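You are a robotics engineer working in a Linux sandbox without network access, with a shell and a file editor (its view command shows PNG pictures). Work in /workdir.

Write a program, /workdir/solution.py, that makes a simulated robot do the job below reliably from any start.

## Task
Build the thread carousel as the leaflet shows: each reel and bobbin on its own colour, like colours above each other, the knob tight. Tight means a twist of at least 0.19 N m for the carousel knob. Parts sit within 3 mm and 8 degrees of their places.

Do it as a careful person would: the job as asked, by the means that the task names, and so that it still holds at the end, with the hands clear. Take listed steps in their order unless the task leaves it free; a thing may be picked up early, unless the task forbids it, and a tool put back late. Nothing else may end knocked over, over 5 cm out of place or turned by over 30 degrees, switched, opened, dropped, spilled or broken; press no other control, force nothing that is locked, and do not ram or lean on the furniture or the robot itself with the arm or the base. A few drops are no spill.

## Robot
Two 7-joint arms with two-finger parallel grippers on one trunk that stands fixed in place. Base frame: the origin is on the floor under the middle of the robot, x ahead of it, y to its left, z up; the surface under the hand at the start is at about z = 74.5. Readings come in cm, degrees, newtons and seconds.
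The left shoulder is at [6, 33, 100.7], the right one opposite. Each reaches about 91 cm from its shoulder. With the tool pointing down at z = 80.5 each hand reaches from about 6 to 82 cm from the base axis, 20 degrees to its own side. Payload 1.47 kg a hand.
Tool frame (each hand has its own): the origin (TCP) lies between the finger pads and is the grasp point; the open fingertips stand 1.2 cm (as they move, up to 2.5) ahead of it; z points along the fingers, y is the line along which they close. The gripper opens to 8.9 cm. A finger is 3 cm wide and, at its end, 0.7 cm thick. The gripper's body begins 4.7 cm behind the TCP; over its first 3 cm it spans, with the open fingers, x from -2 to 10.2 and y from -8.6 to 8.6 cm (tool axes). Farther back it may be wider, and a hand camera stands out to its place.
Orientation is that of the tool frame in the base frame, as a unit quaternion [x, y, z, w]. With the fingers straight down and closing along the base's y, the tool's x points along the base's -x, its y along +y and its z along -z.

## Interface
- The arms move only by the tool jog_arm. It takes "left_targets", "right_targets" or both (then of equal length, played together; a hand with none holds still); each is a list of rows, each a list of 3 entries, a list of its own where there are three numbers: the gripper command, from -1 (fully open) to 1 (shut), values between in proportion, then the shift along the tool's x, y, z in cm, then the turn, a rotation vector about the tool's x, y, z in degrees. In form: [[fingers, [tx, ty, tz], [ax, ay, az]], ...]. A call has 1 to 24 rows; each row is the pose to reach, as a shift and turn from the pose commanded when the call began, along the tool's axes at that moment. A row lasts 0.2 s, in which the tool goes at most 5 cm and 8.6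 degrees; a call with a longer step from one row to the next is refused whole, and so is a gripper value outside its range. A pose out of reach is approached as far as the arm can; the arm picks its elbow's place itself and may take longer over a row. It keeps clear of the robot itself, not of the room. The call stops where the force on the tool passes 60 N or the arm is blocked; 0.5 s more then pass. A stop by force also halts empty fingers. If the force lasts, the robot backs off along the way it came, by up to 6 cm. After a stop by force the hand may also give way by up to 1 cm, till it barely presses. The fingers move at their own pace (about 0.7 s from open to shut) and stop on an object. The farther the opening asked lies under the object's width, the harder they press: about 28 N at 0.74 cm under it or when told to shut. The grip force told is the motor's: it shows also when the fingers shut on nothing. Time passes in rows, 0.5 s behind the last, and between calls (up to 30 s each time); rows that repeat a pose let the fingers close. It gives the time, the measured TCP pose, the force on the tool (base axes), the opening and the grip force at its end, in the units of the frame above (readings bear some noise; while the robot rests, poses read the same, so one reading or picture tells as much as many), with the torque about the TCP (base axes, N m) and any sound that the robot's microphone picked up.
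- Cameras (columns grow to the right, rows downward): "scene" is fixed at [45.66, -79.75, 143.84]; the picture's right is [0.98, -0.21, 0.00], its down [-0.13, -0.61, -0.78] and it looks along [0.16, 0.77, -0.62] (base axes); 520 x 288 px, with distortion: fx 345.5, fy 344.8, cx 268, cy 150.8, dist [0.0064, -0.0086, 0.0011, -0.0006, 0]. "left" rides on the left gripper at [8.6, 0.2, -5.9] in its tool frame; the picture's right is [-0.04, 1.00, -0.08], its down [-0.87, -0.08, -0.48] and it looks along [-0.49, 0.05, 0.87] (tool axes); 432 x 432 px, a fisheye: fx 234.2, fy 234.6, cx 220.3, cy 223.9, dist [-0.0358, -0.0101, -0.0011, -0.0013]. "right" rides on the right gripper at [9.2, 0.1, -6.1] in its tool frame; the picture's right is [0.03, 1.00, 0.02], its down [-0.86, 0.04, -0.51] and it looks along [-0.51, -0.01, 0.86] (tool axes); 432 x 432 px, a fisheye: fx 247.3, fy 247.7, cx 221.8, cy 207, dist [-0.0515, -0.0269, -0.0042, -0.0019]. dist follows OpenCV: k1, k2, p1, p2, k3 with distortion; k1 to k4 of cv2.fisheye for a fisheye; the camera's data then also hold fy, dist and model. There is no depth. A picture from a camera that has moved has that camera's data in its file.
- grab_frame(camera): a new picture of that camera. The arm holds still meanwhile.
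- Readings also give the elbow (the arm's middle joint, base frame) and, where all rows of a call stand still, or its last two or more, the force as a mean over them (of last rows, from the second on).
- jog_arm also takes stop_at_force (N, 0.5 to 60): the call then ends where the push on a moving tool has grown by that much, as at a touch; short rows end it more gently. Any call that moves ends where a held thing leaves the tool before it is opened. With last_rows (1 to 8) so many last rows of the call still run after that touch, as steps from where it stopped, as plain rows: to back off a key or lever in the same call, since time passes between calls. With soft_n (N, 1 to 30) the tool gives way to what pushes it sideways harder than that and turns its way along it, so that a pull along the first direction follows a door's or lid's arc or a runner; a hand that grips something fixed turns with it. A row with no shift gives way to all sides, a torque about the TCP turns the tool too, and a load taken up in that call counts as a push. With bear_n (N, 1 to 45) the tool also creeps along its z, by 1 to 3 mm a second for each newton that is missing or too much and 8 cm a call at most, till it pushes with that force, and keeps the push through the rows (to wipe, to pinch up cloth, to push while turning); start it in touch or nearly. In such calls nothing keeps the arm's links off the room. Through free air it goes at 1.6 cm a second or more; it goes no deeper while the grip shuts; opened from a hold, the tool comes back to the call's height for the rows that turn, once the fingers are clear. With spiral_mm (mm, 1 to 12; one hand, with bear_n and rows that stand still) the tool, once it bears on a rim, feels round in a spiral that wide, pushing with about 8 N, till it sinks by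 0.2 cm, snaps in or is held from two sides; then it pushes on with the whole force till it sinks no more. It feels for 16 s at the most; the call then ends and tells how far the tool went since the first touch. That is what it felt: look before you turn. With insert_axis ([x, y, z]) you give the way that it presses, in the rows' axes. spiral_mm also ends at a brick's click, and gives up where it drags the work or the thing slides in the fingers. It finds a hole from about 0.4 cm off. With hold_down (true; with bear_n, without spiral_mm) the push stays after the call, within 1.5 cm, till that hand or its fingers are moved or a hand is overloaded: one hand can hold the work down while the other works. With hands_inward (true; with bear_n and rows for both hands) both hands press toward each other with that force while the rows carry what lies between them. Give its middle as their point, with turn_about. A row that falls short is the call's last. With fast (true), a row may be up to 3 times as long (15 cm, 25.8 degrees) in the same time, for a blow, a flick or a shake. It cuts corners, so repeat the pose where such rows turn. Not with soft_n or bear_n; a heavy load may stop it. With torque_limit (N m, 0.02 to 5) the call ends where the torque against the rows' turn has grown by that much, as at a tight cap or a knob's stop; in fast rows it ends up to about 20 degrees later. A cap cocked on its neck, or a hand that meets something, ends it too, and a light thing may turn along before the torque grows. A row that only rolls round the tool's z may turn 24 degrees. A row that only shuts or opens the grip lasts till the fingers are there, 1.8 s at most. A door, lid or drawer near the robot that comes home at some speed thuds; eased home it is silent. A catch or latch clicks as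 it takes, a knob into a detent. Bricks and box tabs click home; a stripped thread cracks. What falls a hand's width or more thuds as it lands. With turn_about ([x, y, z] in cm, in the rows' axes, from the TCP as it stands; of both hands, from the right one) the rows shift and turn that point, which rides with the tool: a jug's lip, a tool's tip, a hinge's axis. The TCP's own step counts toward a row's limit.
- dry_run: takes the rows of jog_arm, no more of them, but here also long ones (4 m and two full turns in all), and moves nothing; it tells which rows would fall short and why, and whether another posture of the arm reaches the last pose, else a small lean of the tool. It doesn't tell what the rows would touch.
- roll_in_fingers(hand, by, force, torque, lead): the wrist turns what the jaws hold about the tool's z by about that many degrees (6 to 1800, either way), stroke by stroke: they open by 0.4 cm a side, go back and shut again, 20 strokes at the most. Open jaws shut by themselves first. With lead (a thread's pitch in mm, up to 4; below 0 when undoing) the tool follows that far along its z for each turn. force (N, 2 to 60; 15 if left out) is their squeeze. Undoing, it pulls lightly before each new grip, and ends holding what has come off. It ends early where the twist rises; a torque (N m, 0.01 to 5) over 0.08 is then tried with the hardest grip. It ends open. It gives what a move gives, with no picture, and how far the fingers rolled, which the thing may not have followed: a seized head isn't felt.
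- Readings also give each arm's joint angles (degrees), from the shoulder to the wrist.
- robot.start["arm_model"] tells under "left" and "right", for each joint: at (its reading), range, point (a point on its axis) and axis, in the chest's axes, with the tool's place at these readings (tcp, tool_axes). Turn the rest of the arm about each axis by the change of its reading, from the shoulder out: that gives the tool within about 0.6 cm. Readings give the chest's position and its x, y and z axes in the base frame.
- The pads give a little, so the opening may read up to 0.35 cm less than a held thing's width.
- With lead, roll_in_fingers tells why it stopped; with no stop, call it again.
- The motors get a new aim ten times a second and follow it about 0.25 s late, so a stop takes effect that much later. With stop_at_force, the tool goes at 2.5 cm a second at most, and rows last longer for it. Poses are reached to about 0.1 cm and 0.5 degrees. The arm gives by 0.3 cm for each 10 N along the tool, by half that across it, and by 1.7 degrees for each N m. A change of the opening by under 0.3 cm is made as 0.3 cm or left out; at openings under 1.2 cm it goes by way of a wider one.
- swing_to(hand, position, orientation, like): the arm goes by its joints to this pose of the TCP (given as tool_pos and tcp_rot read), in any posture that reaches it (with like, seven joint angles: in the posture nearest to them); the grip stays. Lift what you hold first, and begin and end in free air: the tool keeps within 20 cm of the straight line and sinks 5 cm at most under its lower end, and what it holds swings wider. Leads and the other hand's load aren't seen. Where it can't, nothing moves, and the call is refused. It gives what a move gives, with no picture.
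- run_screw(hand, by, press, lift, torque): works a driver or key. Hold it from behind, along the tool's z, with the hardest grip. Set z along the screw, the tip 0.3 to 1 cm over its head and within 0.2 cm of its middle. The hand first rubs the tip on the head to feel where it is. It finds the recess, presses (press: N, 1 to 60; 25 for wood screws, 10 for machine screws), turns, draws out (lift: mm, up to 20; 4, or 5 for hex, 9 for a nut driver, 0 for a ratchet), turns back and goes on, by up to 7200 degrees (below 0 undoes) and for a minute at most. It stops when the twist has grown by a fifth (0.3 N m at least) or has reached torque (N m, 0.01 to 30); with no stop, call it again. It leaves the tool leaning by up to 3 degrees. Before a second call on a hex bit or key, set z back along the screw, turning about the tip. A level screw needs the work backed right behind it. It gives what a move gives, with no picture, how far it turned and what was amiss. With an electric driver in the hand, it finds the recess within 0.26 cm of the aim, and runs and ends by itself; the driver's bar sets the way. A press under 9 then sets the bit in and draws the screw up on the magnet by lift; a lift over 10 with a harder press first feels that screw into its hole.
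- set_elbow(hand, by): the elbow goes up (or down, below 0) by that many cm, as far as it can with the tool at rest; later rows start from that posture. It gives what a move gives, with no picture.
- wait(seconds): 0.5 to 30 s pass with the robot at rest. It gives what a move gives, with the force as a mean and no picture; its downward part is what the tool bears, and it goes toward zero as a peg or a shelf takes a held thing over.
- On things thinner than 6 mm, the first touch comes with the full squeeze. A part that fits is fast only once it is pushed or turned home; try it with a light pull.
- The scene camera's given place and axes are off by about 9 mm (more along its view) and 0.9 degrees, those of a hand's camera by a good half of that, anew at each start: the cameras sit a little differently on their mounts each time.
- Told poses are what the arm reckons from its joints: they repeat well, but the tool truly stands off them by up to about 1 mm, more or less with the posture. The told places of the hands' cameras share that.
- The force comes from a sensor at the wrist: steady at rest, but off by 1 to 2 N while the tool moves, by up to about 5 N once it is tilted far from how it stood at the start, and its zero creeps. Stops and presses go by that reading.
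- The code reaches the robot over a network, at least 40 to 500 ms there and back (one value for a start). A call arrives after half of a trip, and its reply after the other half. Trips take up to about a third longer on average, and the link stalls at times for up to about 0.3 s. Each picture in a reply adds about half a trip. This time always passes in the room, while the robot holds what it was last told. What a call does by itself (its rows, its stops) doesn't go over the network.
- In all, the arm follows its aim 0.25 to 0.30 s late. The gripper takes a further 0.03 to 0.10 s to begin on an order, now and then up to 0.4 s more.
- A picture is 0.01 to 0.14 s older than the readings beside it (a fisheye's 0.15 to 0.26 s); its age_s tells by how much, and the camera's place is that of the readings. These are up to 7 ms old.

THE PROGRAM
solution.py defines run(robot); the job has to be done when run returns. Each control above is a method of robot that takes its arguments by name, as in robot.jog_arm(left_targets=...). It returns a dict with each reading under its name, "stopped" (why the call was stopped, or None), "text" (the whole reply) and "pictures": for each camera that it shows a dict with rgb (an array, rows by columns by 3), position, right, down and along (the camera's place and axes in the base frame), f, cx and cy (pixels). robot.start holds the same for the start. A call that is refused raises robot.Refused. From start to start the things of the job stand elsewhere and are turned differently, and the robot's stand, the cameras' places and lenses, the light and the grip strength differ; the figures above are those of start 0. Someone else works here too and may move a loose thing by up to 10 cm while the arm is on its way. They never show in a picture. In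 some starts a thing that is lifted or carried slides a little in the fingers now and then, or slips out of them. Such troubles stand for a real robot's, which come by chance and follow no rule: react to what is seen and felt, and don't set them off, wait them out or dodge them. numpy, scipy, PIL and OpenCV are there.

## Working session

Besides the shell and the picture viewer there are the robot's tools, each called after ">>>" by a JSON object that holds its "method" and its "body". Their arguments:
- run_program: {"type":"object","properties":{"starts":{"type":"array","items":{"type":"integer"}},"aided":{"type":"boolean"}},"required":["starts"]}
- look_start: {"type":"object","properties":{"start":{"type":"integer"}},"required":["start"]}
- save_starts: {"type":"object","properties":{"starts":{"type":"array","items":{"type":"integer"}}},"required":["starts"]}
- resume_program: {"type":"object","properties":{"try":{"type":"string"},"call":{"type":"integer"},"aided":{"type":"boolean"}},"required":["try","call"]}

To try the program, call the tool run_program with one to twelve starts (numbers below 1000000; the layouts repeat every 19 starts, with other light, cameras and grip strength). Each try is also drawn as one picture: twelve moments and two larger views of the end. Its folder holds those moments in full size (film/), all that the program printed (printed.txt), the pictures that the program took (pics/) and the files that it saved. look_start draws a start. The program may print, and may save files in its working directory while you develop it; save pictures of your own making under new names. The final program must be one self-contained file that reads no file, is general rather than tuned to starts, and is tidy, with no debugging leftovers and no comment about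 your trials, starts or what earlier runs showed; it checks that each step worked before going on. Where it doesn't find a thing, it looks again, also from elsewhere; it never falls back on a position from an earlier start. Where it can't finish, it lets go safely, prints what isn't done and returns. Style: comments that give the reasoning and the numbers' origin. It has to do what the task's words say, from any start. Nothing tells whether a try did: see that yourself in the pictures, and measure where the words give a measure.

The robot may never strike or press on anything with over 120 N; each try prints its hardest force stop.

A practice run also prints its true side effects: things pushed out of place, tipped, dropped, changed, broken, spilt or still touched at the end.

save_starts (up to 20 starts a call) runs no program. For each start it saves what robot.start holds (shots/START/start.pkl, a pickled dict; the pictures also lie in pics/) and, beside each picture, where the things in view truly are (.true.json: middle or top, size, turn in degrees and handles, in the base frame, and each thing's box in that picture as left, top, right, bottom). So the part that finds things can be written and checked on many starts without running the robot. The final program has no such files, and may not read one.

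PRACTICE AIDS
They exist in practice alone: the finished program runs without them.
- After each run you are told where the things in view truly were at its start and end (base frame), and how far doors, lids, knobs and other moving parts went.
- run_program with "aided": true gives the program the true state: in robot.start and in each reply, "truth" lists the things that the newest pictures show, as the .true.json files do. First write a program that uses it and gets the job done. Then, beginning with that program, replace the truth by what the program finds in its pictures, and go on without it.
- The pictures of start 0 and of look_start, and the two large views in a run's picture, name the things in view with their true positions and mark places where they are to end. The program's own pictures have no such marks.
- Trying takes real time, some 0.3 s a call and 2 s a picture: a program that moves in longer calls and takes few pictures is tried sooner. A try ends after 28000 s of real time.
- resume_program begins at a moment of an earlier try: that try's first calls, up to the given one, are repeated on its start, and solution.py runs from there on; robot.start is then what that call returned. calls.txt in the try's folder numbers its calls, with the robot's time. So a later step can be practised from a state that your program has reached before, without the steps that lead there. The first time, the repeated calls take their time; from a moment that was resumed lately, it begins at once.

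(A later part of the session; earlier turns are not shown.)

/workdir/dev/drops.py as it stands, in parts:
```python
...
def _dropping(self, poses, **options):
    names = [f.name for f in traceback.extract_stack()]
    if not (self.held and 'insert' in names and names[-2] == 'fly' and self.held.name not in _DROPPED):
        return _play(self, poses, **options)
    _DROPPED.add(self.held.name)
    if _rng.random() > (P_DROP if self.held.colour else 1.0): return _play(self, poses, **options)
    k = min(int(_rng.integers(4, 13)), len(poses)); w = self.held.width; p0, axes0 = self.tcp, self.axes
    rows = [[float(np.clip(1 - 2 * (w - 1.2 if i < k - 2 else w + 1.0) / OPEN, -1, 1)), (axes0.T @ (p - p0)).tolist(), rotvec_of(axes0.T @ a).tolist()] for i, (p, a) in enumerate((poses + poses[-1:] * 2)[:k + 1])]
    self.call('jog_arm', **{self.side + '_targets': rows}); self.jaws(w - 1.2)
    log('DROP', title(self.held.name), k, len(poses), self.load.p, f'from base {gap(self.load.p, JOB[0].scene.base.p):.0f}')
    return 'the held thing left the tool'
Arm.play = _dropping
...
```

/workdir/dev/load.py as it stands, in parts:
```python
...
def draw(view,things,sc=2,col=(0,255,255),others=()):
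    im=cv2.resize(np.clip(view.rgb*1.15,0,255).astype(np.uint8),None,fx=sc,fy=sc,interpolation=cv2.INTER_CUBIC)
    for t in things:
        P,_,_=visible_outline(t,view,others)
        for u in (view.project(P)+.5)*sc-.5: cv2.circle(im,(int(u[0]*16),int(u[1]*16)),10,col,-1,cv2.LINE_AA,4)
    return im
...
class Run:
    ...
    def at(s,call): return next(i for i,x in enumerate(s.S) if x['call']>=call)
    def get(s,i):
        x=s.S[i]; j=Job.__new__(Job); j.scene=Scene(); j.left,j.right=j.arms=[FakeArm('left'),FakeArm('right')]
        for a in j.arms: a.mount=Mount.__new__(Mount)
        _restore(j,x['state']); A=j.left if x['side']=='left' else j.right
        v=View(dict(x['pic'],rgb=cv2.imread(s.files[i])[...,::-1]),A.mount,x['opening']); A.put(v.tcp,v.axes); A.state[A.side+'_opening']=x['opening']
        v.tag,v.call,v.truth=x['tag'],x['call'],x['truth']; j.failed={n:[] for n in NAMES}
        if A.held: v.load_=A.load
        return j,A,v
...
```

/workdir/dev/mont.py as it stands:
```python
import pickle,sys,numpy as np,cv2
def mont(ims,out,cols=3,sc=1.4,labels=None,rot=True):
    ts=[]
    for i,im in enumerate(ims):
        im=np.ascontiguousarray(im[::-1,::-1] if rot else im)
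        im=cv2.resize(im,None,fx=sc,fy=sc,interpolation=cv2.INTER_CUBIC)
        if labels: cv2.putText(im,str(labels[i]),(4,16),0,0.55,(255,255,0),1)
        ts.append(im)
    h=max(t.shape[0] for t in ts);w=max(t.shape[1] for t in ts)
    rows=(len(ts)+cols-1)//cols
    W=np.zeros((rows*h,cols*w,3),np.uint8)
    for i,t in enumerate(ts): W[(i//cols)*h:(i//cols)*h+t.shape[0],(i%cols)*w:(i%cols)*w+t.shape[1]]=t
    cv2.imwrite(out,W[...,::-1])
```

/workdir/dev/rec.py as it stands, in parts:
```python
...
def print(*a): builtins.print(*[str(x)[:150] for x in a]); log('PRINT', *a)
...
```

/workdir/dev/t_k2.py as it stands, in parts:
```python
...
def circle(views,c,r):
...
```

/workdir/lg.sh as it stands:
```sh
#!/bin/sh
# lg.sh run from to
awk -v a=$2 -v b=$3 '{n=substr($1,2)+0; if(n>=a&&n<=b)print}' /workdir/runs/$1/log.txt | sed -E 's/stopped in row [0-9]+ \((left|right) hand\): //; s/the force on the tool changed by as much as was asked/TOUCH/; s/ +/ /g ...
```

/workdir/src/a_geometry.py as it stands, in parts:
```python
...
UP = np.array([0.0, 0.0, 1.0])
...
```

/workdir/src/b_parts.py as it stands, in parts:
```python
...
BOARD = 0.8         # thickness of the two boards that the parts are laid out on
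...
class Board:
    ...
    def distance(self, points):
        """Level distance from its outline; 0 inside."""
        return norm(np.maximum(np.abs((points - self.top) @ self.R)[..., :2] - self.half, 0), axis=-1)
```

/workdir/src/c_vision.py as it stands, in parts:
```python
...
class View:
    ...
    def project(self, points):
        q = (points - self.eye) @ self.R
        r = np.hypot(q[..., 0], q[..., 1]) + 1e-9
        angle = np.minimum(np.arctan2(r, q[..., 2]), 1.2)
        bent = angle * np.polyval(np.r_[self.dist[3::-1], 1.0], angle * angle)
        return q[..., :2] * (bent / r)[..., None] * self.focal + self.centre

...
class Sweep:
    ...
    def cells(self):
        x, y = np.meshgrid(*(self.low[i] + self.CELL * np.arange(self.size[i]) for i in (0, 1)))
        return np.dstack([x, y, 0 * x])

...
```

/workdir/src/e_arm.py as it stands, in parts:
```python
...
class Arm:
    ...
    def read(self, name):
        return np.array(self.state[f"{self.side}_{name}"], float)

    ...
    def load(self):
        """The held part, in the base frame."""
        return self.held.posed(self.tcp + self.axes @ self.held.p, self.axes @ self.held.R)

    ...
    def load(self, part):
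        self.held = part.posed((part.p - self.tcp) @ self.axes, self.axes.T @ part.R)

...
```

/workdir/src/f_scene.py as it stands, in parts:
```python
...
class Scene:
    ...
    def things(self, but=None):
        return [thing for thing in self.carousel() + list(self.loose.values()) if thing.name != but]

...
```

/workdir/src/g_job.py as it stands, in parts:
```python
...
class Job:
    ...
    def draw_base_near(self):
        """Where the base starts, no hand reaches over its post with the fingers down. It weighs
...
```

View /workdir/runs/023_start55/film.png

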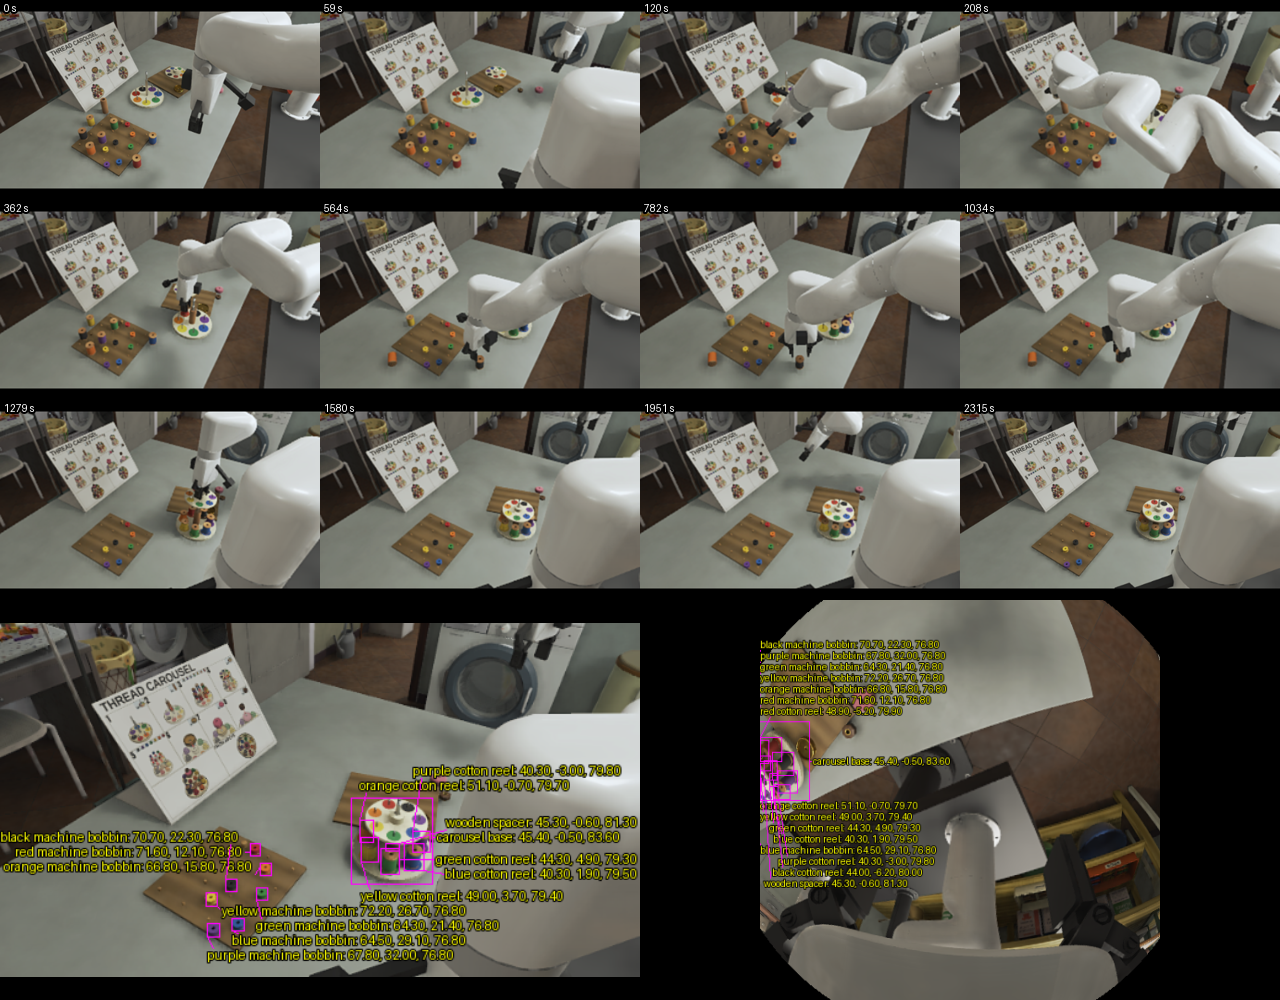

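```bash
cd /workdir && cat dev/load.py dev/rec.py; ./lg.sh 023_start55 0 39 | grep -v "look " | cut -c1-200; cat src/d_finding.py
```

```text
import pickle, glob, sys, time, os
sys.path.insert(0,'/workdir/dev')
from mont import mont
for f in sorted(glob.glob('/workdir/src/[a-z]_*.py')):
    exec(compile(open(f).read(), f, 'exec'))
np.set_printoptions(suppress=True, precision=2, linewidth=200)
def shots_of(k):
    d = k if isinstance(k,str) else ('/workdir/runs/009_start%d' if k < 12 else '/workdir/runs/010_start%d') % k
    return pickle.load(open(d + '/shots.pkl', 'rb'))
def views_of(S, keep_error=False):
    mounts = {}; V = []
    for i, s in enumerate(S):
        key = (s['side'], tuple(s['mount'][2])) if keep_error else s['side']
        if key not in mounts:
            m = Mount.__new__(Mount); m.eye, m.R = s['mount'][:2]; m.correct(s['mount'][2] if keep_error else np.zeros(6)); mounts[key] = m
        v = View(s['pic'], mounts[key], s['opening']); v.index = i; v.truth = s['truth']; v.side = s['side']; V.append(v)
    return V, mounts
def survey_of(k, side):
    CAL=pickle.load(open('/workdir/dev/cal.pkl','rb'))[k][side]
    S=shots_of(k); idx=range(2,13) if side=='right' else range(13,25)
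    V,M=views_of([S[i] for i in idx]); M[side].correct(CAL[0]); M[side].white=np.median([v.rgb[60:300:4,60:-60:4] for v in V[:5]],axis=(0,1,2))
    return V, CAL[1], CAL[2], Thing(BASE,CAL[1],CAL[3],CAL[4])
def truth_things(T,scale):
    out=[]
    for t in T:
        n=t['name']; sh=REEL if 'reel' in n else BOBBIN if 'machine' in n else SPACER if 'spacer' in n else BASE if 'base' in n else DECK if 'deck' in n else DISH if 'dish' in n else CUSHION if 'cushion' in n else KNOB if 'knob' in n else None
        if sh is None: continue
        th=Thing(sh,scale,t['centre'],turn((t['yaw']-90)*UP),n.split()[0] if sh in (REEL,BOBBIN) else None); th.true_tilt=t['tilt']; th.raw=t; out.append(th)
    return out
def draw(view,things,sc=2,col=(0,255,255),others=()):
    im=cv2.resize(np.clip(view.rgb*1.15,0,255).astype(np.uint8),None,fx=sc,fy=sc,interpolation=cv2.INTER_CUBIC)
    for t in things:
        P,_,_=visible_outline(t,view,others)
        for u in (view.project(P)+.5)*sc-.5: cv2.circle(im,(int(u[0]*16),int(u[1]*16)),10,col,-1,cv2.LINE_AA,4)
    return im
SH={s.name:s for s in (BASE,DECK,SPACER,REEL,BOBBIN,DISH,CUSHION,KNOB)}
def found_of(k): return [Thing(SH[f[0]],*f[1:]) for f in pickle.load(open(f'/workdir/dev/found{k}.pkl','rb'))]
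class FakeArm(Arm):
    def __init__(s,side):
        s.side=side; s.sign=1 if side=='left' else -1; s.shoulder=np.array([6,33.*s.sign,100.7]); s.held=None; s.state={}; s.put(np.array([45,0,100.]),tool_axes(0))
    def put(s,p,axes): s.state[s.side+'_tool_pos']=p; s.state[s.side+'_tcp_rot']=Rotation.from_matrix(axes).as_quat()
def scene_of(k):
    T=found_of(k); B,bare,tz=pickle.load(open(f'/workdir/dev/boards{k}.pkl','rb')); S=Scene(); S.base=T[0]; S.scale=T[0].scale; S.table=tz; S.colours=list(COLOURS)
    S.boards=[Board(*b) for b in B]; S.boards[0].add_pegs(S.scale); S.leaflet=S.base.p[0]+13
    for t in T[1:]:
        if t.tilt<12: t=t.posed(at_height(t.p,tz+(.8 if t.along(0)[2]-tz>.4 else 0)+t.height/2),swing(t.axis,UP)@t.R)
        S.loose[t.name]=t
    S.on_table=bare|np.any([gap(S.cells,t.p)<t.radius+3+t.height/2 for t in T]+[b.distance(S.cells)<2 for b in S.boards],axis=0)
    return S
_src=open('/workdir/dev/rec.py').read(); exec(_src[_src.index('_SH ='):_src.index('def _err')])
class Run:
    def __init__(s,name):
        s.dir='/workdir/runs/'+name; s.S=pickle.load(open(s.dir+'/shots.pkl','rb'))
        s.files=sorted([f for f in glob.glob(s.dir+'/pics/*.png') if not os.path.basename(f).startswith('000')],key=lambda f:int(os.path.basename(f).split('_')[0]))[-len(s.S):]
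    def at(s,call): return next(i for i,x in enumerate(s.S) if x['call']>=call)
    def get(s,i):
        x=s.S[i]; j=Job.__new__(Job); j.scene=Scene(); j.left,j.right=j.arms=[FakeArm('left'),FakeArm('right')]
        for a in j.arms: a.mount=Mount.__new__(Mount)
        _restore(j,x['state']); A=j.left if x['side']=='left' else j.right
        v=View(dict(x['pic'],rgb=cv2.imread(s.files[i])[...,::-1]),A.mount,x['opening']); A.put(v.tcp,v.axes); A.state[A.side+'_opening']=x['opening']
        v.tag,v.call,v.truth=x['tag'],x['call'],x['truth']; j.failed={n:[] for n in NAMES}
        if A.held: v.load_=A.load
        return j,A,v
def crop(v,things,centre,half=55,sc=4,others=()):
    im=draw(v,things,sc,others=others); u=(v.project(centre)*sc).astype(int); h=half*sc
    return cv2.copyMakeBorder(im,h,h,h,h,0)[max(u[1],0):max(u[1],0)+2*h,max(u[0],0):max(u[0],0)+2*h]

# ---- development recorder ----
import pickle, time, sys, builtins, traceback
np.set_printoptions(suppress=True, precision=2, linewidth=200)
SHOTS = []; LOG = open('log.txt', 'w'); CALLS = [0]; STATES = {}; JOB = []; TRUTH = {}
def log(*a):
    builtins.print(f"[{CALLS[0]} {JOB[0].left.state['time']:.0f}s]" if JOB else '', *a, file=LOG, flush=True)
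def print(*a): builtins.print(*[str(x)[:150] for x in a]); log('PRINT', *a)
_SH = {s.name: s for s in (BASE, DECK, SPACER, REEL, BOBBIN, DISH, CUSHION, KNOB)}
def _t(t): return t and (t.shape.name, t.scale, t.p, t.R, t.colour)
def _u(t): return t and Thing(_SH[t[0]], *t[1:])
def _state(j):
    s = j.scene
    return dict(table=s.table, scale=s.scale, base=_t(s.base), deck=_t(s.deck), colours=s.colours, loose=[_t(t) for t in s.loose.values()], fitted=[(n[0].name, n[1]) for n in s.fitted],
                boards=[b.__dict__ for b in s.boards], leaflet=s.leaflet, on_table=np.packbits(s.on_table),
                arms=[(a.mount.eye, a.mount.R, a.mount.error, a.mount.white, a.asked_opening, _t(a.held), a.parked) for a in j.arms])
def _restore(j, d):
    s = j.scene; s.table, s.scale, s.base, s.deck, s.colours, s.leaflet = d['table'], d['scale'], _u(d['base']), _u(d['deck']), d['colours'], d['leaflet']
    s.loose = {t.name: t for t in map(_u, d['loose'])}; s.fitted = [(_SH[a], b) for a, b in d['fitted']]; s.on_table = np.unpackbits(d['on_table']).reshape(s.on_table.shape) > 0
    for b in d['boards']: s.boards.append(Board.__new__(Board)); s.boards[-1].__dict__.update(b)
    for a, x in zip(j.arms, d['arms']):
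        a.mount.eye, a.mount.R = x[:2]; a.mount.correct(x[2]); a.mount.white, a.asked_opening, a.held, a.parked = x[3], x[4], _u(x[5]), x[6]
def _err(t):
    key = {'reel': f'{t.colour} cotton', 'bobbin': f'{t.colour} machine'}.get(t.shape.name, t.shape.name)
    for n, x in TRUTH.items():
        if key in n: return f"err {t.p - x['centre']} tilt {t.tilt:.1f}/{x['tilt']}"
    return f'at {t.p} tilt {t.tilt:.1f}'
def _look(self):
    r = self.robot.grab_frame(camera=self.side); CALLS[0] += 1
    pic = r["pictures"][self.side]; TRUTH.clear(); TRUTH.update({t['name']: t for t in r.get('truth') or [] if 'centre' in t})
    SHOTS.append(dict(pic={k: v for k, v in pic.items() if k != 'rgb'}, side=self.side, opening=self.opening, truth=r.get('truth'), tag=sys._getframe(1).f_code.co_name + '<' + sys._getframe(2).f_code.co_name, time=self.state['time'], call=CALLS[0],
                      mount=(self.mount.eye, self.mount.R, self.mount.error.copy()), joints=self.read('joint angles'), state=_state(JOB[0])))
    log(' look', len(SHOTS) - 1, SHOTS[-1]['tag'])
    v = View(pic, self.mount, self.opening); v.index = len(SHOTS) - 1
    return v
Arm.look = _look
def _wrap(cls, name, after=None, before=None):
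    f = getattr(cls, name)
    def g(*a, **k):
        if before: before(*a, **k)
        r = f(*a, **k)
        if after: after(r, *a, **k)
        return r
    setattr(cls, name, g)
def _call(r, A, control, **k):
    CALLS[0] += 1; who = [f.name for f in traceback.extract_stack()[:-2] if f.name not in ('g', 'play', 'fly')][-2:]
    h, t = split_axes(A.axes); extra = [l for l in A.state['text'].split('\n') if not l.startswith(('left_', 'right_', 'chest', 'time', 'truth')) and 'allow' not in l]
    log('  ', A.side[0], '.'.join(who), A.tcp, f'h{h:.0f} l{norm(t):.0f} w{A.opening} F', A.read('ft_force'), 'Tz', A.read('torque')[2], 'J' + ','.join(str(round(a)) for a in A.read('joint angles')), *[f'{a}={b}' for a, b in k.items() if 'targets' not in a and a != 'stop_at_force'], ' | '.join(e.split('; the comm')[0][:130] for e in extra))
_wrap(Arm, 'call', _call)
_wrap(Job, '__init__', lambda r, j, robot: JOB.append(j))
def _begin(j, name): STATES[CALLS[0]] = _state(j); log('PART', title(name))
_wrap(Job, 'fit_part', before=_begin)
_track = track
def track(thing, views, others, *a, **k):
    t = _track(thing, views, others, *a, **k); log(' track', title(t.name), len(views), f'sc {t.score:.2f} moved', t.p - thing.p, f'{rotvec_of(t.R @ thing.R.T)[2]:.1f}', _err(t)); return t
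_wrap(Job, 'see_load', lambda r, j, A, v: log(' load', f'sc {match(A.load, [v])[0]:.2f} {A.held.p} {_err(A.load)}'))
_wrap(Job, 'scan', lambda r, j, A, l, W: [log(' found', title(n), *((f'{j.scene.loose[n].score:.2f}', j.scene.loose[n].p, _err(j.scene.loose[n])) if n in j.scene.loose else ['NOT'])) for n in W])
_run = run
def run(robot):
    t0 = time.time(); c0 = time.process_time()
    try:
        (resumed if 'resumed' in globals() else _run)(robot)
    finally:
        builtins.print(f'real {time.time() - t0:.0f} cpu {time.process_time() - c0:.0f}')
        pickle.dump(SHOTS, open('shots.pkl', 'wb')); pickle.dump(STATES, open('states.pkl', 'wb'))
[1] l travel.park [29.96 46.03 104.54] h-102 l0 w8.88 F [-0.1 0. 0.] 
[2] r look_from.travel [58.09 -5.59 100.28] h27 l32 w8.88 F [-0.2 0. -0.1] 
[4] r look_from.travel [71.59 -12.1 94.7] h-110 l0 w8.88 F [-0.2 0.2 -0.5] 
[6] r look_from.travel [68.49 -6.04 93.86] h-36 l25 w8.88 F [-0.5 0.1 -0.2] 
[8] r look_from.travel [60.49 -13.55 94.61] h19 l45 w8.88 F [-0.5 0.2 -0.3] Tz -0.04 
[10] r look_from.travel [71.65 -27.36 94.37] h19 l30 w8.88 F [-0.4 0.4 -0.3] Tz -0.05 
[12] r look_from.travel [60.39 4.4 94.42] h20 l30 w8.88 F [-0.5 0.1 -0.6] Tz -0.03 
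[14] r look_from.travel [72.57 -8.68 105.02] h20 l15 w8.88 F [-0.4 -0.2 -0.5] 
[16] r look_from.travel [71.57 -14.62 93.88] h74 l25 w8.88 F [-0.2 0.1 -0.6] 
[18] r look_from.travel [70. -8.12 94.59] h150 l0 w8.88 F [-0.4 0.1 0.2] 
[20] r look_from.travel [69.79 -22.3 94.61] h9 l32 w8.88 F [-0.6 0.2 -0.6] Tz -0.04 
[22] r look_from.travel [70.8 -39.17 94.68] h-6 l32 w8.88 F [-0.7 0.1 -0.4] 
[24] r look_from.travel [55.11 -42.58 95.02] h-12 l27 w8.88 F [-0.6 -0.1 -0.4] 
[26] r look_from.travel [37.74 -38.26 96.82] h-10 l11 w8.88 F [-0.3 -0.1 -0.3] 
[28] r look_from.travel [37.71 -23.6 96.66] h16 l13 w8.88 F [0. 0.2 -0.2] Tz -0.02 
[30] r look_from.travel [54.9 -24.4 95.05] h10 l27 w8.88 F [-0.2 0.1 -0.5] Tz -0.03 
[32] r look_from.travel [51.51 -7.91 94.91] h28 l29 w8.88 F [-0.6 0. -0.1] Tz -0.03 
[33] found deck 0.94 [68.28 -36.02 77.27] at [68.28 -36.02 77.27] tilt 0.1
[33] found dish 0.56 [61. -21.79 76.58] at [61. -21.79 76.58] tilt 0.0
[33] found cushion 0.68 [41.88 -30.84 76.43] at [41.88 -30.84 76.43] tilt 0.0
[33] found knob 0.77 [50.62 -26. 76.21] at [50.62 -26. 76.21] tilt 0.0
[34] r travel.park [30.06 -46.07 105.25] h-29 l0 w8.88 F [0. 0.1 -0.1] 
[35] l look_from.travel [63.02 -4.52 95.34] h-162 l0 w8.88 F [-0.1 0.1 -0.2] 
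[37] l look_from.travel [71.61 -1.98 94.6] h-87 l25 w8.88 F [-0.3 0.1 -0.1] 
[39] l look_from.travel [61.36 -1.37 95.1] h-32 l45 w8.88 F [0. 0.1 0.] Tz -0.03 

# ---------------------------------------------------------------------------
# Finding the parts
# ---------------------------------------------------------------------------

def chroma(rgb):
    """Hue and saturation as a point of the colour wheel."""
    hsv = cv2.cvtColor(np.asarray(rgb, np.float32).reshape(-1, 1, 3), cv2.COLOR_RGB2HSV).reshape(np.shape(rgb))
    return hsv[..., 1:2] * level(hsv[..., 0])[..., :2]


def tint(points, normals, views, others):
    """The colour of a patch of surface, from the half of the views with the least glare."""
    seen = []
    for view in views:
        keep = view.sees(points) & ((unit(view.eye - points) * normals).sum(axis=1) > 0.25)
        for other in others:
            keep &= ~other.hides(view.eye, points + 0.2 * normals, 0.12)
        if keep.sum() >= 5:
            seen.append(np.median(sample(view.rgb, view.project(points[keep])), axis=0) / view.mount.white)
    return chroma(np.mean(sorted(seen, key=min)[:(len(seen) + 1) // 2], axis=0)) if seen else None


def thread_tint(thing, views, others):
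    """A reel shows its colour on its side, a bobbin all over."""
    around = level(np.arange(0.0, 360.0, 20.0)) @ thing.R.T
    if thing.shape is REEL:
        patches = [(thing.along(h) + 0.92 * thing.radius * around, around) for h in (1.2, 2.2, 3.2)]
    else:
        patches = [(thing.p + side * thing.height / 2 * thing.axis + 0.66 * thing.radius * around,
                    side * thing.axis + 0 * around) for side in (-1, 1)]
        patches.append((thing.p + 0.9 * thing.radius * around, around))
    return tint(*(np.vstack(part) for part in zip(*patches)), views, others)


def unlike(colour, seen):
    """Distance on the colour wheel; neighbouring colours lie 0.25 apart."""
    hue, saturation = COLOURS[colour]
    return 0.3 if seen is None else norm(seen - saturation * level(hue)[:2])


def spot_tints(plate, views, others=()):
    """Taken near each spot's rim, which shows even when a reel or bobbin sits on it."""
    around = 0.84 * plate.shape.spots[1] * plate.scale * level(np.arange(0.0, 360.0, 12.0)) @ plate.R.T
    return [tint(spot + around, plate.axis + 0 * around, views, [plate, *others]) for spot in plate.spots()]


def spot_colours(plate, views):
    """The colours of a plate's seven spots, in the order of its spots()."""
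    cost = [[unlike(colour, seen) ** 2 for colour in COLOURS] for seen in spot_tints(plate, views)]
    return [list(COLOURS)[k] for k in linear_sum_assignment(cost)[1]]


def count_from(colours, plate, views, others=()):
    """The same plate, its axes turned by whole spots so that its spots() have these colours."""
    seen = spot_tints(plate, views, others)
    first = np.argmin([sum(unlike(colour, seen[(i + k) % 7]) for i, colour in enumerate(colours)) for k in range(7)])
    out = plate.posed(plate.p, plate.R @ turn(SPOT_ANGLES[first] * UP))
    out.score = plate.score
    return out


def track(thing, views, others, leeway=0.6):
    """A thing that should be within `leeway` of where it was, as these pictures show it."""
    shifts = grid(span(leeway, 0.1), span(leeway, 0.1), [0])
    tilt, rise = (0.01, 0.001) if thing.tilt < 3 else (4, 0.03)
    spin = 3 if thing.shape.spots or thing.tilt > 3 else 0.01
    return fit(best_shift(thing, views, others, shifts), views, others, slack=(0.3, 0.3, rise, tilt, tilt, spin))


def refind_plate(plate, views, others):
    """A plate of known height and size that has been moved: first its rim, then its spots."""
    sweep = Sweep(views, plate.p - 24, plate.p + 24)
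    height, radius = plate.shape.rings[0]
    response = sweep.circles(cv2.GaussianBlur(sweep.plane(plate.along(height)[2]), (0, 0), 1.0), radius * plate.scale)
    shifts = grid(span(0.2, 0.1), span(0.2, 0.1), [0])
    guesses = [best_shift(plate.posed(at_height(xy, plate.p[2]), turn(yaw * UP)), views, others, shifts)
               for _, xy in sweep.peaks(response, 0.0, 1.0, 4) for yaw in np.arange(0, 360 / 7, 1.5)]
    return track(max(guesses + [plate.posed(plate.p)], key=lambda t: t.score), views, others, 0.2)


def try_leaning(thing, views, others):
    """A part that seems to stand may lean on a board's edge or on a peg. Gives the better reading."""
    top = thing.along(thing.shape.height)
    guesses = []
    for angle in (12, 24):
        for way in range(0, 360, 30):
            lean = turn(angle * level(way))
            guesses.append(best_shift(thing.posed(top + lean @ (thing.p - top), lean), views, others,
                                      grid(span(0.15, 0.15), span(0.15, 0.15), span(0.5, 0.25))))
    leaning = fit(max(guesses, key=lambda t: t.score), views, others, slack=(0.4, 0.4, 0.4, 10, 10, 0.01))
    return leaning if 9 < leaning.tilt < 29 and leaning.score > thing.score + 0.08 else thing


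def resting_places(sweep, table, known, fallen):
    """The levels that parts may rest on, each with its free cells and the score that a find there needs: the
    table, a board and, for a part that has fallen, the base and the deck, which are full of round edges."""
    places = [(floor, sweep.beside(known, 0.3), 0.2) for floor in (table, table + BOARD)]
    for plate in known:
        if fallen and plate.shape.spots:
            floor = plate.along(PLATE[plate.shape.name])[2]
            upon = [thing for thing in known if not thing.shape.spots and floor < thing.p[2] < floor + 5]
            places.append((floor, sweep.beside(upon, 0.3) & ~sweep.beside([plate], 0.0) & (gap(sweep.cells(), plate.p) > 2), 0.55))
    return places


def proposals(shape, scale, sweep, places, known, lying, count):
    """Where parts of a shape may stand, or lie."""
    radius, height = scale * shape.width / 2, scale * shape.height
    guesses = []
    for floor, free, least in places:
        if lying:
            plane, t = sweep.plane(floor + radius), np.linspace(-0.9, 0.9, 30)
            half = scale * np.ptp(shape.rings[shape.rings[:, 1] > 0.45 * shape.width, 0]) / 2
            box = np.vstack([grid(t * half, [-radius, radius], [0]), grid([-half, half], t[::2] * radius, [0])])
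            normals = np.r_[np.full(60, 90.0), np.zeros(30)]
            ways = np.arange(0.0, 180.0, 10.0)
            responses = np.array([sweep.respond(plane, box @ turn(way * UP).T, normals + way) for way in ways])
            for _, xy in sweep.peaks(responses.max(axis=0) * free, 0.15, 0.6, count):
                way = ways[np.argmax([sweep.value(response, xy) for response in responses])]
                guesses += [(at_height(xy, floor + radius), swing(UP, end * level(way)), least)
                            for end in ((1,) if shape in REVERSIBLE else (1, -1))]
        else:
            response = np.mean([sweep.circles(sweep.plane(floor + h), r) for h, r in scale * shape.rings[:2]], axis=0)
            guesses += [(at_height(xy, floor + height / 2), None, least)
                        for _, xy in sweep.peaks(response * free, 0.15, 0.8, count)]
    found = []
    for p, R, least in guesses:
        thing = best_shift(Thing(shape, scale, p, R), sweep.views, known, grid(*[span(0.3, 0.15)] * 3))
        if thing.score > 0.2:
            thing = fit(thing, sweep.views, known, slack=(0.3, 0.3, 0.3) + ((6, 6, 8) if lying else (0.01,) * 3))
            if not lying and 0.25 < thing.score < 0.7:
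                thing = try_leaning(thing, sweep.views, known)
        if thing.score > least:
            found.append(thing)
    return found


def name_parts(wanted, things, views, known):
    """Share the wanted names out among these things: by colour, and to the clearer of two."""
    found = {}
    for shape in dict.fromkeys(shape for shape, _ in wanted):
        names = [name for name in wanted if name[0] is shape]
        alike = [thing for thing in things if thing.shape is shape]
        off = np.zeros((len(alike), len(names)))
        for i, thing in enumerate(alike):
            if names[0][1]:
                seen = thread_tint(thing, views, [t for t in known + things if t is not thing])
                off[i] = [unlike(colour, seen) for _, colour in names]
        doubt = np.array([1 - thing.score for thing in alike])[:, None]
        for i, k in zip(*linear_sum_assignment(off ** 2 + 0.1 * doubt)):
            if off[i, k] < 0.35:
                alike[i].colour = names[k][1]
                found[names[k]] = alike[i]
    return found


def find_parts(wanted, scale, sweep, places, known):
    """Look for the wanted (shape, colour) pairs in the sweep. The clearest part is taken first,
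    and what it covers or hides no longer counts for or against the others."""
    found, taken, pool = {}, [], []
    # Real parts score 0.45 to 0.9, chance patterns up to 0.35.
    for lying, least in ((False, 0.55), (True, 0.38)):
        missing = [name[0] for name in wanted if name not in found]
        for shape in dict.fromkeys(missing):
            pool += proposals(shape, scale, sweep, places, known + taken, lying, missing.count(shape) + 3)
        while pool:
            best = max(pool, key=lambda t: (t.score > least, t.score - 0.05 * (t.tilt > 40)))
            if best.score <= least:
                break
            taken.append(best)
            pool = [t for t in pool if gap(t.p, best.p) > 0.8 * (t.radius + best.radius)]
            for thing in pool:
                if gap(thing.p, best.p) < 10:
                    thing.score = match(thing, sweep.views, known + taken)[0]
        found = name_parts(wanted, taken, sweep.views, known)
    return found


def find_board(sweep, z, known):
    """A rectangle of 17 to 28 cm a side at a board's height: for each turn of it, the two pairs
    of straight edges that lie evenly about one middle."""
    plane = cv2.GaussianBlur(sweep.plane(z) * sweep.beside(known, 0.7)[..., None], (0, 0), 1.5)
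    steps, middle = span(32, 0.2), sweep.cells().mean(axis=(0, 1))
    square = grid(steps, steps, [0]).reshape(len(steps), -1, 3)
    halves = np.arange(43, 71)
    best, found = 0.2, None
    for yaw in np.arange(-45.0, 45.0, 1.5):
        cells = middle + square @ turn(yaw * UP).T
        across = sample(plane, (cells[..., :2] - sweep.low) / sweep.CELL, border=cv2.BORDER_CONSTANT) @ level(2 * yaw)[:2]
        lines = cv2.blur(across, (85, 1)), cv2.blur(-across, (1, 85))
        pairs = [np.array([np.roll(line, h, axis) + np.roll(line, -h, axis) for h in halves], np.float32)
                 for axis, line in enumerate(np.sqrt(np.maximum(lines, 0)))]
        score = ((pairs[0].max(axis=0) + pairs[1].max(axis=0)) / 4) ** 2
        i, k = np.unravel_index(score.argmax(), score.shape)
        if score[i, k] > best:
            best = score[i, k]
            found = Board(at_height(cells[i, k], z), yaw, [0.2 * halves[pair[:, i, k].argmax()] for pair in pairs])
    return found


def bare_table(cells, views):
    """Which cells most views show as plain grey table; the floor beyond its edge is brown or dark."""
    votes, count = np.zeros(cells.shape[:-1]), np.zeros(cells.shape[:-1])
    for view in views:
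        seen = view.sees(cells, 0.6)
        rgb = sample(view.rgb, view.project(cells)) / view.mount.white
        votes += seen & (norm(chroma(rgb), axis=-1) < 0.2) & (rgb.max(axis=-1) > 0.3)
        count += seen
    return votes > 0.6 * np.maximum(count, 1)
```

```bash
cd /workdir && cat > dev/t1.py <<'E'
exec(open('/workdir/dev/load.py').read())
R=Run('023_start55')
ims=[]
for c in (21,31,33,66,75,86):
    j,A,v=R.get(R.at(c))
    j2,_,_=R.get(R.at(66))
    im=draw(v,j.scene.things() if j.scene.base else [],1)
    for b in j2.scene.boards:
        if c==66: print(b.__dict__.keys(), {k:x for k,x in b.__dict__.items() if k!='pegs'})
        P=j2.scene.cells.reshape(-1,3); d=b.distance(P); P=P[np.abs(d)<0.26]+ (j2.scene.table+BOARD)*UP
        for u in v.project(P): cv2.circle(im,(int(u[0]),int(u[1])),1,(255,0,0),-1)
    ims.append(im)
cv2.imwrite('dev/o.png',np.vstack([np.hstack(ims[:3]),np.hstack(ims[3:])])[...,::-1])
E
python dev/t1.py; cat src/b_parts.py
```

```text
dict_keys(['top', 'R', 'half', 'pegs']) {'top': array([ 66.75, -28.73,  76.15]), 'R': array([[ 0.95,  0.31,  0.  ],
       [-0.31,  0.95,  0.  ],
       [ 0.  ,  0.  ,  1.  ]]), 'half': array([11.6, 10. ])}
dict_keys(['top', 'R', 'half', 'pegs']) {'top': array([72.38, 20.94, 76.18]), 'R': array([[ 0.99,  0.1 ,  0.  ],
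       [-0.1 ,  0.99,  0.  ],
       [ 0.  ,  0.  ,  1.  ]]), 'half': array([11.8, 11.2])}
# ---------------------------------------------------------------------------
# The kit. Sizes are measured from calibrated pictures and the jaws' readings; all
# parts of one kit share one scale, which is measured on the base.
# ---------------------------------------------------------------------------

# Hue and saturation of the seven colours, with the grey table as white.
COLOURS = {"red": (358, 0.59), "orange": (21, 0.63), "yellow": (46, 0.57), "green": (124, 0.39),
           "blue": (220, 0.54), "purple": (272, 0.42), "black": (0, 0.03)}
SPOT_ANGLES = np.arange(7) * 360.0 / 7
BOARD = 0.8         # thickness of the two boards that the parts are laid out on
PLATE = {"base": 1.57, "deck": 0.67}
PEG_TOP = {"base": 4.5, "deck": 2.1}
SHOULDER = 11.0     # the post is square up to here and round above
POST_TOP = 15.1


class Shape:
    """A round part, with heights counted from its foot.
    solids: cylinders (from, to, radius); rings: the circles (height, radius) that show as
    edges, the upper rim and the bore first; spots: (radius of their circle, radius of one)."""

    def __init__(self, name, height, width, solids, rings, spots=None):
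        self.name, self.height, self.width, self.spots = name, height, width, spots
        self.solids, self.rings = np.array(solids, float), np.array(rings, float)


BASE = Shape("base", POST_TOP, 16.3, [(0, 1.55, 8.1), (1.55, SHOULDER, 0.65), (SHOULDER, POST_TOP, 0.4)],
             [(1.55, 8.05)], (5.6, 1.97))
DECK = Shape("deck", 2.4, 12.4, [(0, 0.62, 6.1), (0.62, 2.32, 1.48)], [(0.62, 6.1), (2.32, 1.49)], (4.4, 1.36))
SPACER = Shape("spacer", 7.5, 2.65, [(0, 7.48, 1.33)], [(7.48, 1.31), (7.48, 0.75), (0.02, 1.33), (0.02, 0.75)])
REEL = Shape("reel", 4.35, 2.97, [(0.32, 4.0, 1.38), (0.02, 0.32, 1.47), (4.0, 4.3, 1.47)],
             [(4.3, 1.47), (4.31, 0.38), (0.02, 1.47), (0.02, 0.38), (4.0, 1.47), (0.33, 1.38)])
BOBBIN = Shape("bobbin", 1.13, 2.0, [(0, 1.13, 0.99)], [(1.13, 0.99), (1.12, 0.28), (0, 1.0), (0.01, 0.28)])
DISH = Shape("dish", 1.05, 5.19, [(0.02, 0.27, 2.6)], [(0.98, 2.51), (0.37, 0.48), (0.02, 2.6)])
CUSHION = Shape("cushion", 2.2, 4.29, [(0.41, 1.62, 2.14)], [(1.62, 2.14), (1.99, 0.42), (0.41, 2.15)])
KNOB = Shape("knob", 1.8, 2.79, [(0.58, 1.48, 1.36), (0, 0.58, 0.75)], [(1.48, 1.37), (1.62, 0.42), (0.58, 1.36), (0, 0.75)])

REVERSIBLE = (SPACER, REEL, BOBBIN)     # their two ends are alike

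# The leaflet's order; a part's name is its shape and its colour.
STEPS = [[(SPACER, None)], [(REEL, c) for c in COLOURS], [(DECK, None)], [(BOBBIN, c) for c in COLOURS],
         [(DISH, None)], [(CUSHION, None)], [(KNOB, None)]]
NAMES = [name for step in STEPS for name in step]
# Over the base's foot: where a part's foot ends up, and the top of the pin that it goes on.
SEAT = {SPACER: 1.55, REEL: 1.55, DECK: 9.07, BOBBIN: 9.72, DISH: 11.5, CUSHION: 11.95, KNOB: 13.9}
PIN = {REEL: PEG_TOP["base"], BOBBIN: SEAT[DECK] + PEG_TOP["deck"]}
# Where the hand would meet the post's top, a part that is well on its pin slides the last bit by itself.
# The knob stops where its thread begins.
SHORT = {SPACER: (1.3,), REEL: (0, 1.0, 1.6), KNOB: (0.5,)}
# How far the fingertips go down a part's side: as deep as its neighbours on the carousel allow.
DEPTH = {SPACER: 1.7, REEL: 1.45, DECK: 1.35, BOBBIN: 0.8, DISH: 0.78, CUSHION: 1.25, KNOB: 1.2}


def title(name):
    return f"{name[1]} {name[0].name}" if name[1] else name[0].name


class Thing:
    """One part: its middle `p`, its axes `R` (z along the bore) and its colour."""

    def __init__(self, shape, scale, p, R=None, colour=None):
        self.shape, self.scale, self.colour = shape, scale, colour
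        self.p, self.R = np.array(p, float), np.eye(3) if R is None else R
        self.height, self.radius = scale * shape.height, scale * shape.width / 2
        self.score = 0.0

    def posed(self, p, R=None):
        return Thing(self.shape, self.scale, p, self.R if R is None else R, self.colour)

    @property
    def name(self):
        return self.shape, self.colour

    @property
    def width(self):
        """Between the jaws; the deck is taken by its hub."""
        return 3.09 * self.scale if self.shape is DECK else 2 * self.radius

    def across(self, closing):
        """Its width for jaws that close along this line: on its sides or on its ends."""
        return self.height if abs(self.axis @ closing) > 0.7 else self.width

    @property
    def axis(self):
        return self.R[:, 2]

    @property
    def tilt(self):
        return float(np.degrees(np.arccos(np.clip(self.axis[2], -1, 1))))

    def along(self, height):
        """The point of the axis at an (unscaled) height over the foot."""
        return self.p + self.axis * (height * self.scale - self.height / 2)

    def spots(self):
        ring = self.shape.spots[0] * self.scale * level(SPOT_ANGLES) @ self.R.T
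        return self.along(PLATE[self.shape.name]) + ring

    def cylinders(self):
        """(foot, length, radius) of each solid, pegs included."""
        out = [(self.along(a), (b - a) * self.scale, r * self.scale) for a, b, r in self.shape.solids]
        if self.shape.spots:
            length = (PEG_TOP[self.shape.name] - PLATE[self.shape.name]) * self.scale
            out += [(spot, length, 0.4) for spot in self.spots()]
        return out

    def hides(self, eye, points, grow):
        """Which points this part, grown by `grow`, hides from the eye."""
        hidden = np.zeros(len(points), bool)
        d = (points - eye) @ self.R
        a = d[:, 0] ** 2 + d[:, 1] ** 2 + 1e-12
        dz = np.where(np.abs(d[:, 2]) < 1e-9, 1e-9, d[:, 2])
        for foot, length, radius in self.cylinders():
            o = (eye - foot) @ self.R
            b = d[:, :2] @ o[:2]
            disc = b * b - a * (o[:2] @ o[:2] - (radius + grow) ** 2)
            root = np.sqrt(np.maximum(disc, 0))
            ends = np.array([(-grow - o[2]) / dz, (length + grow - o[2]) / dz])
            enter = np.maximum((-b - root) / a, ends.min(axis=0))
            leave = np.minimum((-b + root) / a, ends.max(axis=0))
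            hidden |= (disc > 0) & (enter < leave) & (enter < 1) & (leave > 0)
        return hidden

    def outline(self, eye):
        """Points and tangents of the edges that can be seen from the eye."""
        circles = [(self.along(h), r * self.scale) for h, r in self.shape.rings]
        if self.shape.spots:
            circles += [(spot, self.shape.spots[1] * self.scale) for spot in self.spots()]
        points, tangents = [], []
        for centre, radius in circles:
            angles = np.linspace(0, 360, int(np.clip(24 * radius, 12, 36)), endpoint=False)
            points.append(centre + radius * level(angles) @ self.R.T)
            tangents.append(level(angles + 90) @ self.R.T)
        if not self.shape.spots:
            foot, length, radius = self.cylinders()[0]
            o = (eye - foot) @ self.R
            if norm(o[:2]) > 1.5 * radius:
                half = np.degrees(np.arccos(radius / norm(o[:2])))
                steps = np.linspace(0.15, 0.85, max(2, int(2.5 * length)))[:, None] * length * self.axis
                for side in (-half, half):
                    points.append(foot + radius * self.R @ level(bearing(o) + side) + steps)
                    tangents.append(np.tile(self.axis, (len(steps), 1)))
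        points, tangents = np.vstack(points), np.vstack(tangents)
        keep = ~self.hides(eye, points, -0.03)
        return points[keep], tangents[keep]

    def surface(self):
        """Points on the part, under 1.5 cm apart, to keep the hand clear of."""
        out = []
        for foot, length, radius in self.cylinders() if self.shape.spots else [(self.along(0), self.height, self.radius)]:
            ring = radius * level(np.linspace(0, 360, int(4 + 8 * radius), endpoint=False)) @ self.R.T
            out += [foot + h * self.axis + ring for h in np.linspace(0, length, 2 + int(length / 1.2))]
        return np.vstack(out)


class Board:
    """A board that parts are laid out on. The one for the threads has four rows of four pegs:
    two near rows of short ones, two far rows of long ones, and one of those thick."""

    def __init__(self, top, yaw, half):
        self.top, self.R, self.half = top, turn(yaw * UP), np.array(half)
        self.pegs = np.zeros((0, 3))

    def add_pegs(self, scale):
        pegs = grid(6.16 * np.arange(-1.5, 2), 5.88 * np.arange(-1.5, 2), [0.6])
        pegs[8:, 2] = 1.05
        rims = [peg + (0.75 if k == 8 else 0.3) * level(np.arange(0, 360, 45)) for k, peg in enumerate(pegs)]
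        self.pegs = self.top + scale * np.vstack(rims + [pegs]) @ self.R.T

    def distance(self, points):
        """Level distance from its outline; 0 inside."""
        return norm(np.maximum(np.abs((points - self.top) @ self.R)[..., :2] - self.half, 0), axis=-1)
```

View /workdir/dev/o.png

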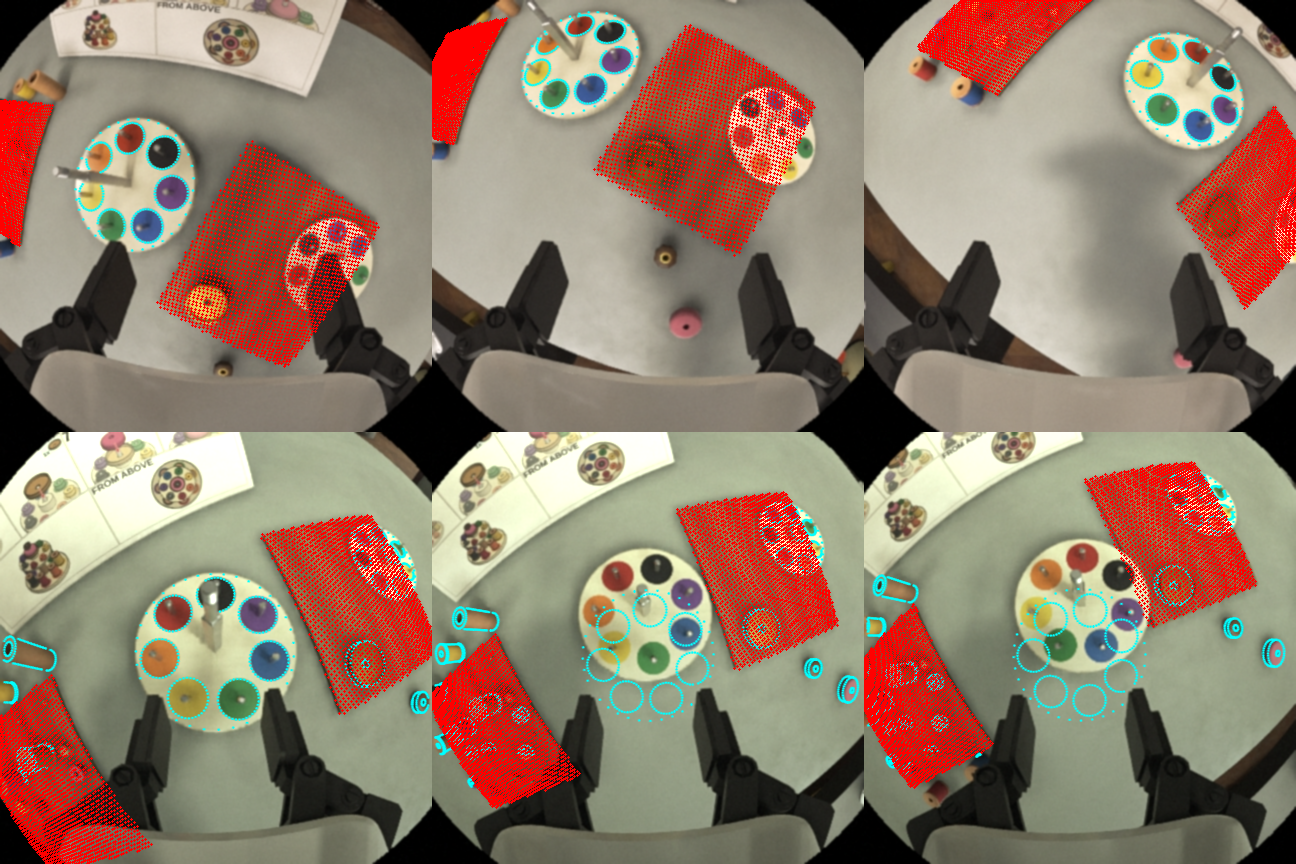

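```bash
cd /workdir && for d in runs/0{1[5-9],2[0-9]}_start*; do [ -f $d/log.txt ] || continue; n=$(grep -c "draw_base_near.jaws" $d/log.txt); [ $n -gt 0 ] || continue; echo "$(basename $d): $(grep -E 'draw_base_near.(jaws|move)' $d/log.txt | sed -E 's/.*draw_base_near\.(jaws|move) \[[^]]*\] h(-?[0-9]+) l[0-9]+ w([0-9.]+) F \[([^]]*)\] Tz ([-0-9.]+) J[-0-9,]+ ?(.*)/\3 \6/' | sed 's/the held thing left the tool/LEFT/' | tr '\n' ' ' | sed -E 's/ +/ /g' | cut -c1-150)"; done
```

```text
023_start48: 4.99 1.2 1.2 0.97 0.97 4.97 4.97 
023_start49: 4.99 1.36 1.36 1.36 1.36 5.04 5.04 
023_start50: 5.0 1.37 1.37 1.0 1.0 4.96 4.96 
023_start51: 5.0 1.35 1.35 1.05 0.97 4.97 4.97 
023_start52: 4.99 1.32 1.32 1.32 1.32 4.99 4.99 
023_start53: 4.99 1.36 1.36 1.36 1.36 4.99 4.99 
023_start54: 5.0 0.95 0.95 0.92 0.92 5.03 5.03 
023_start55: 4.99 1.4 1.4 0.0 stopped in row 5 (left hand): LEFT 0.0 4.99 4.99 4.99 1.36 1.36 0.0 stopped in row 8 (left hand): LEFT 0.0 4.99 4.99 4.99 1.03 1.03 1
```

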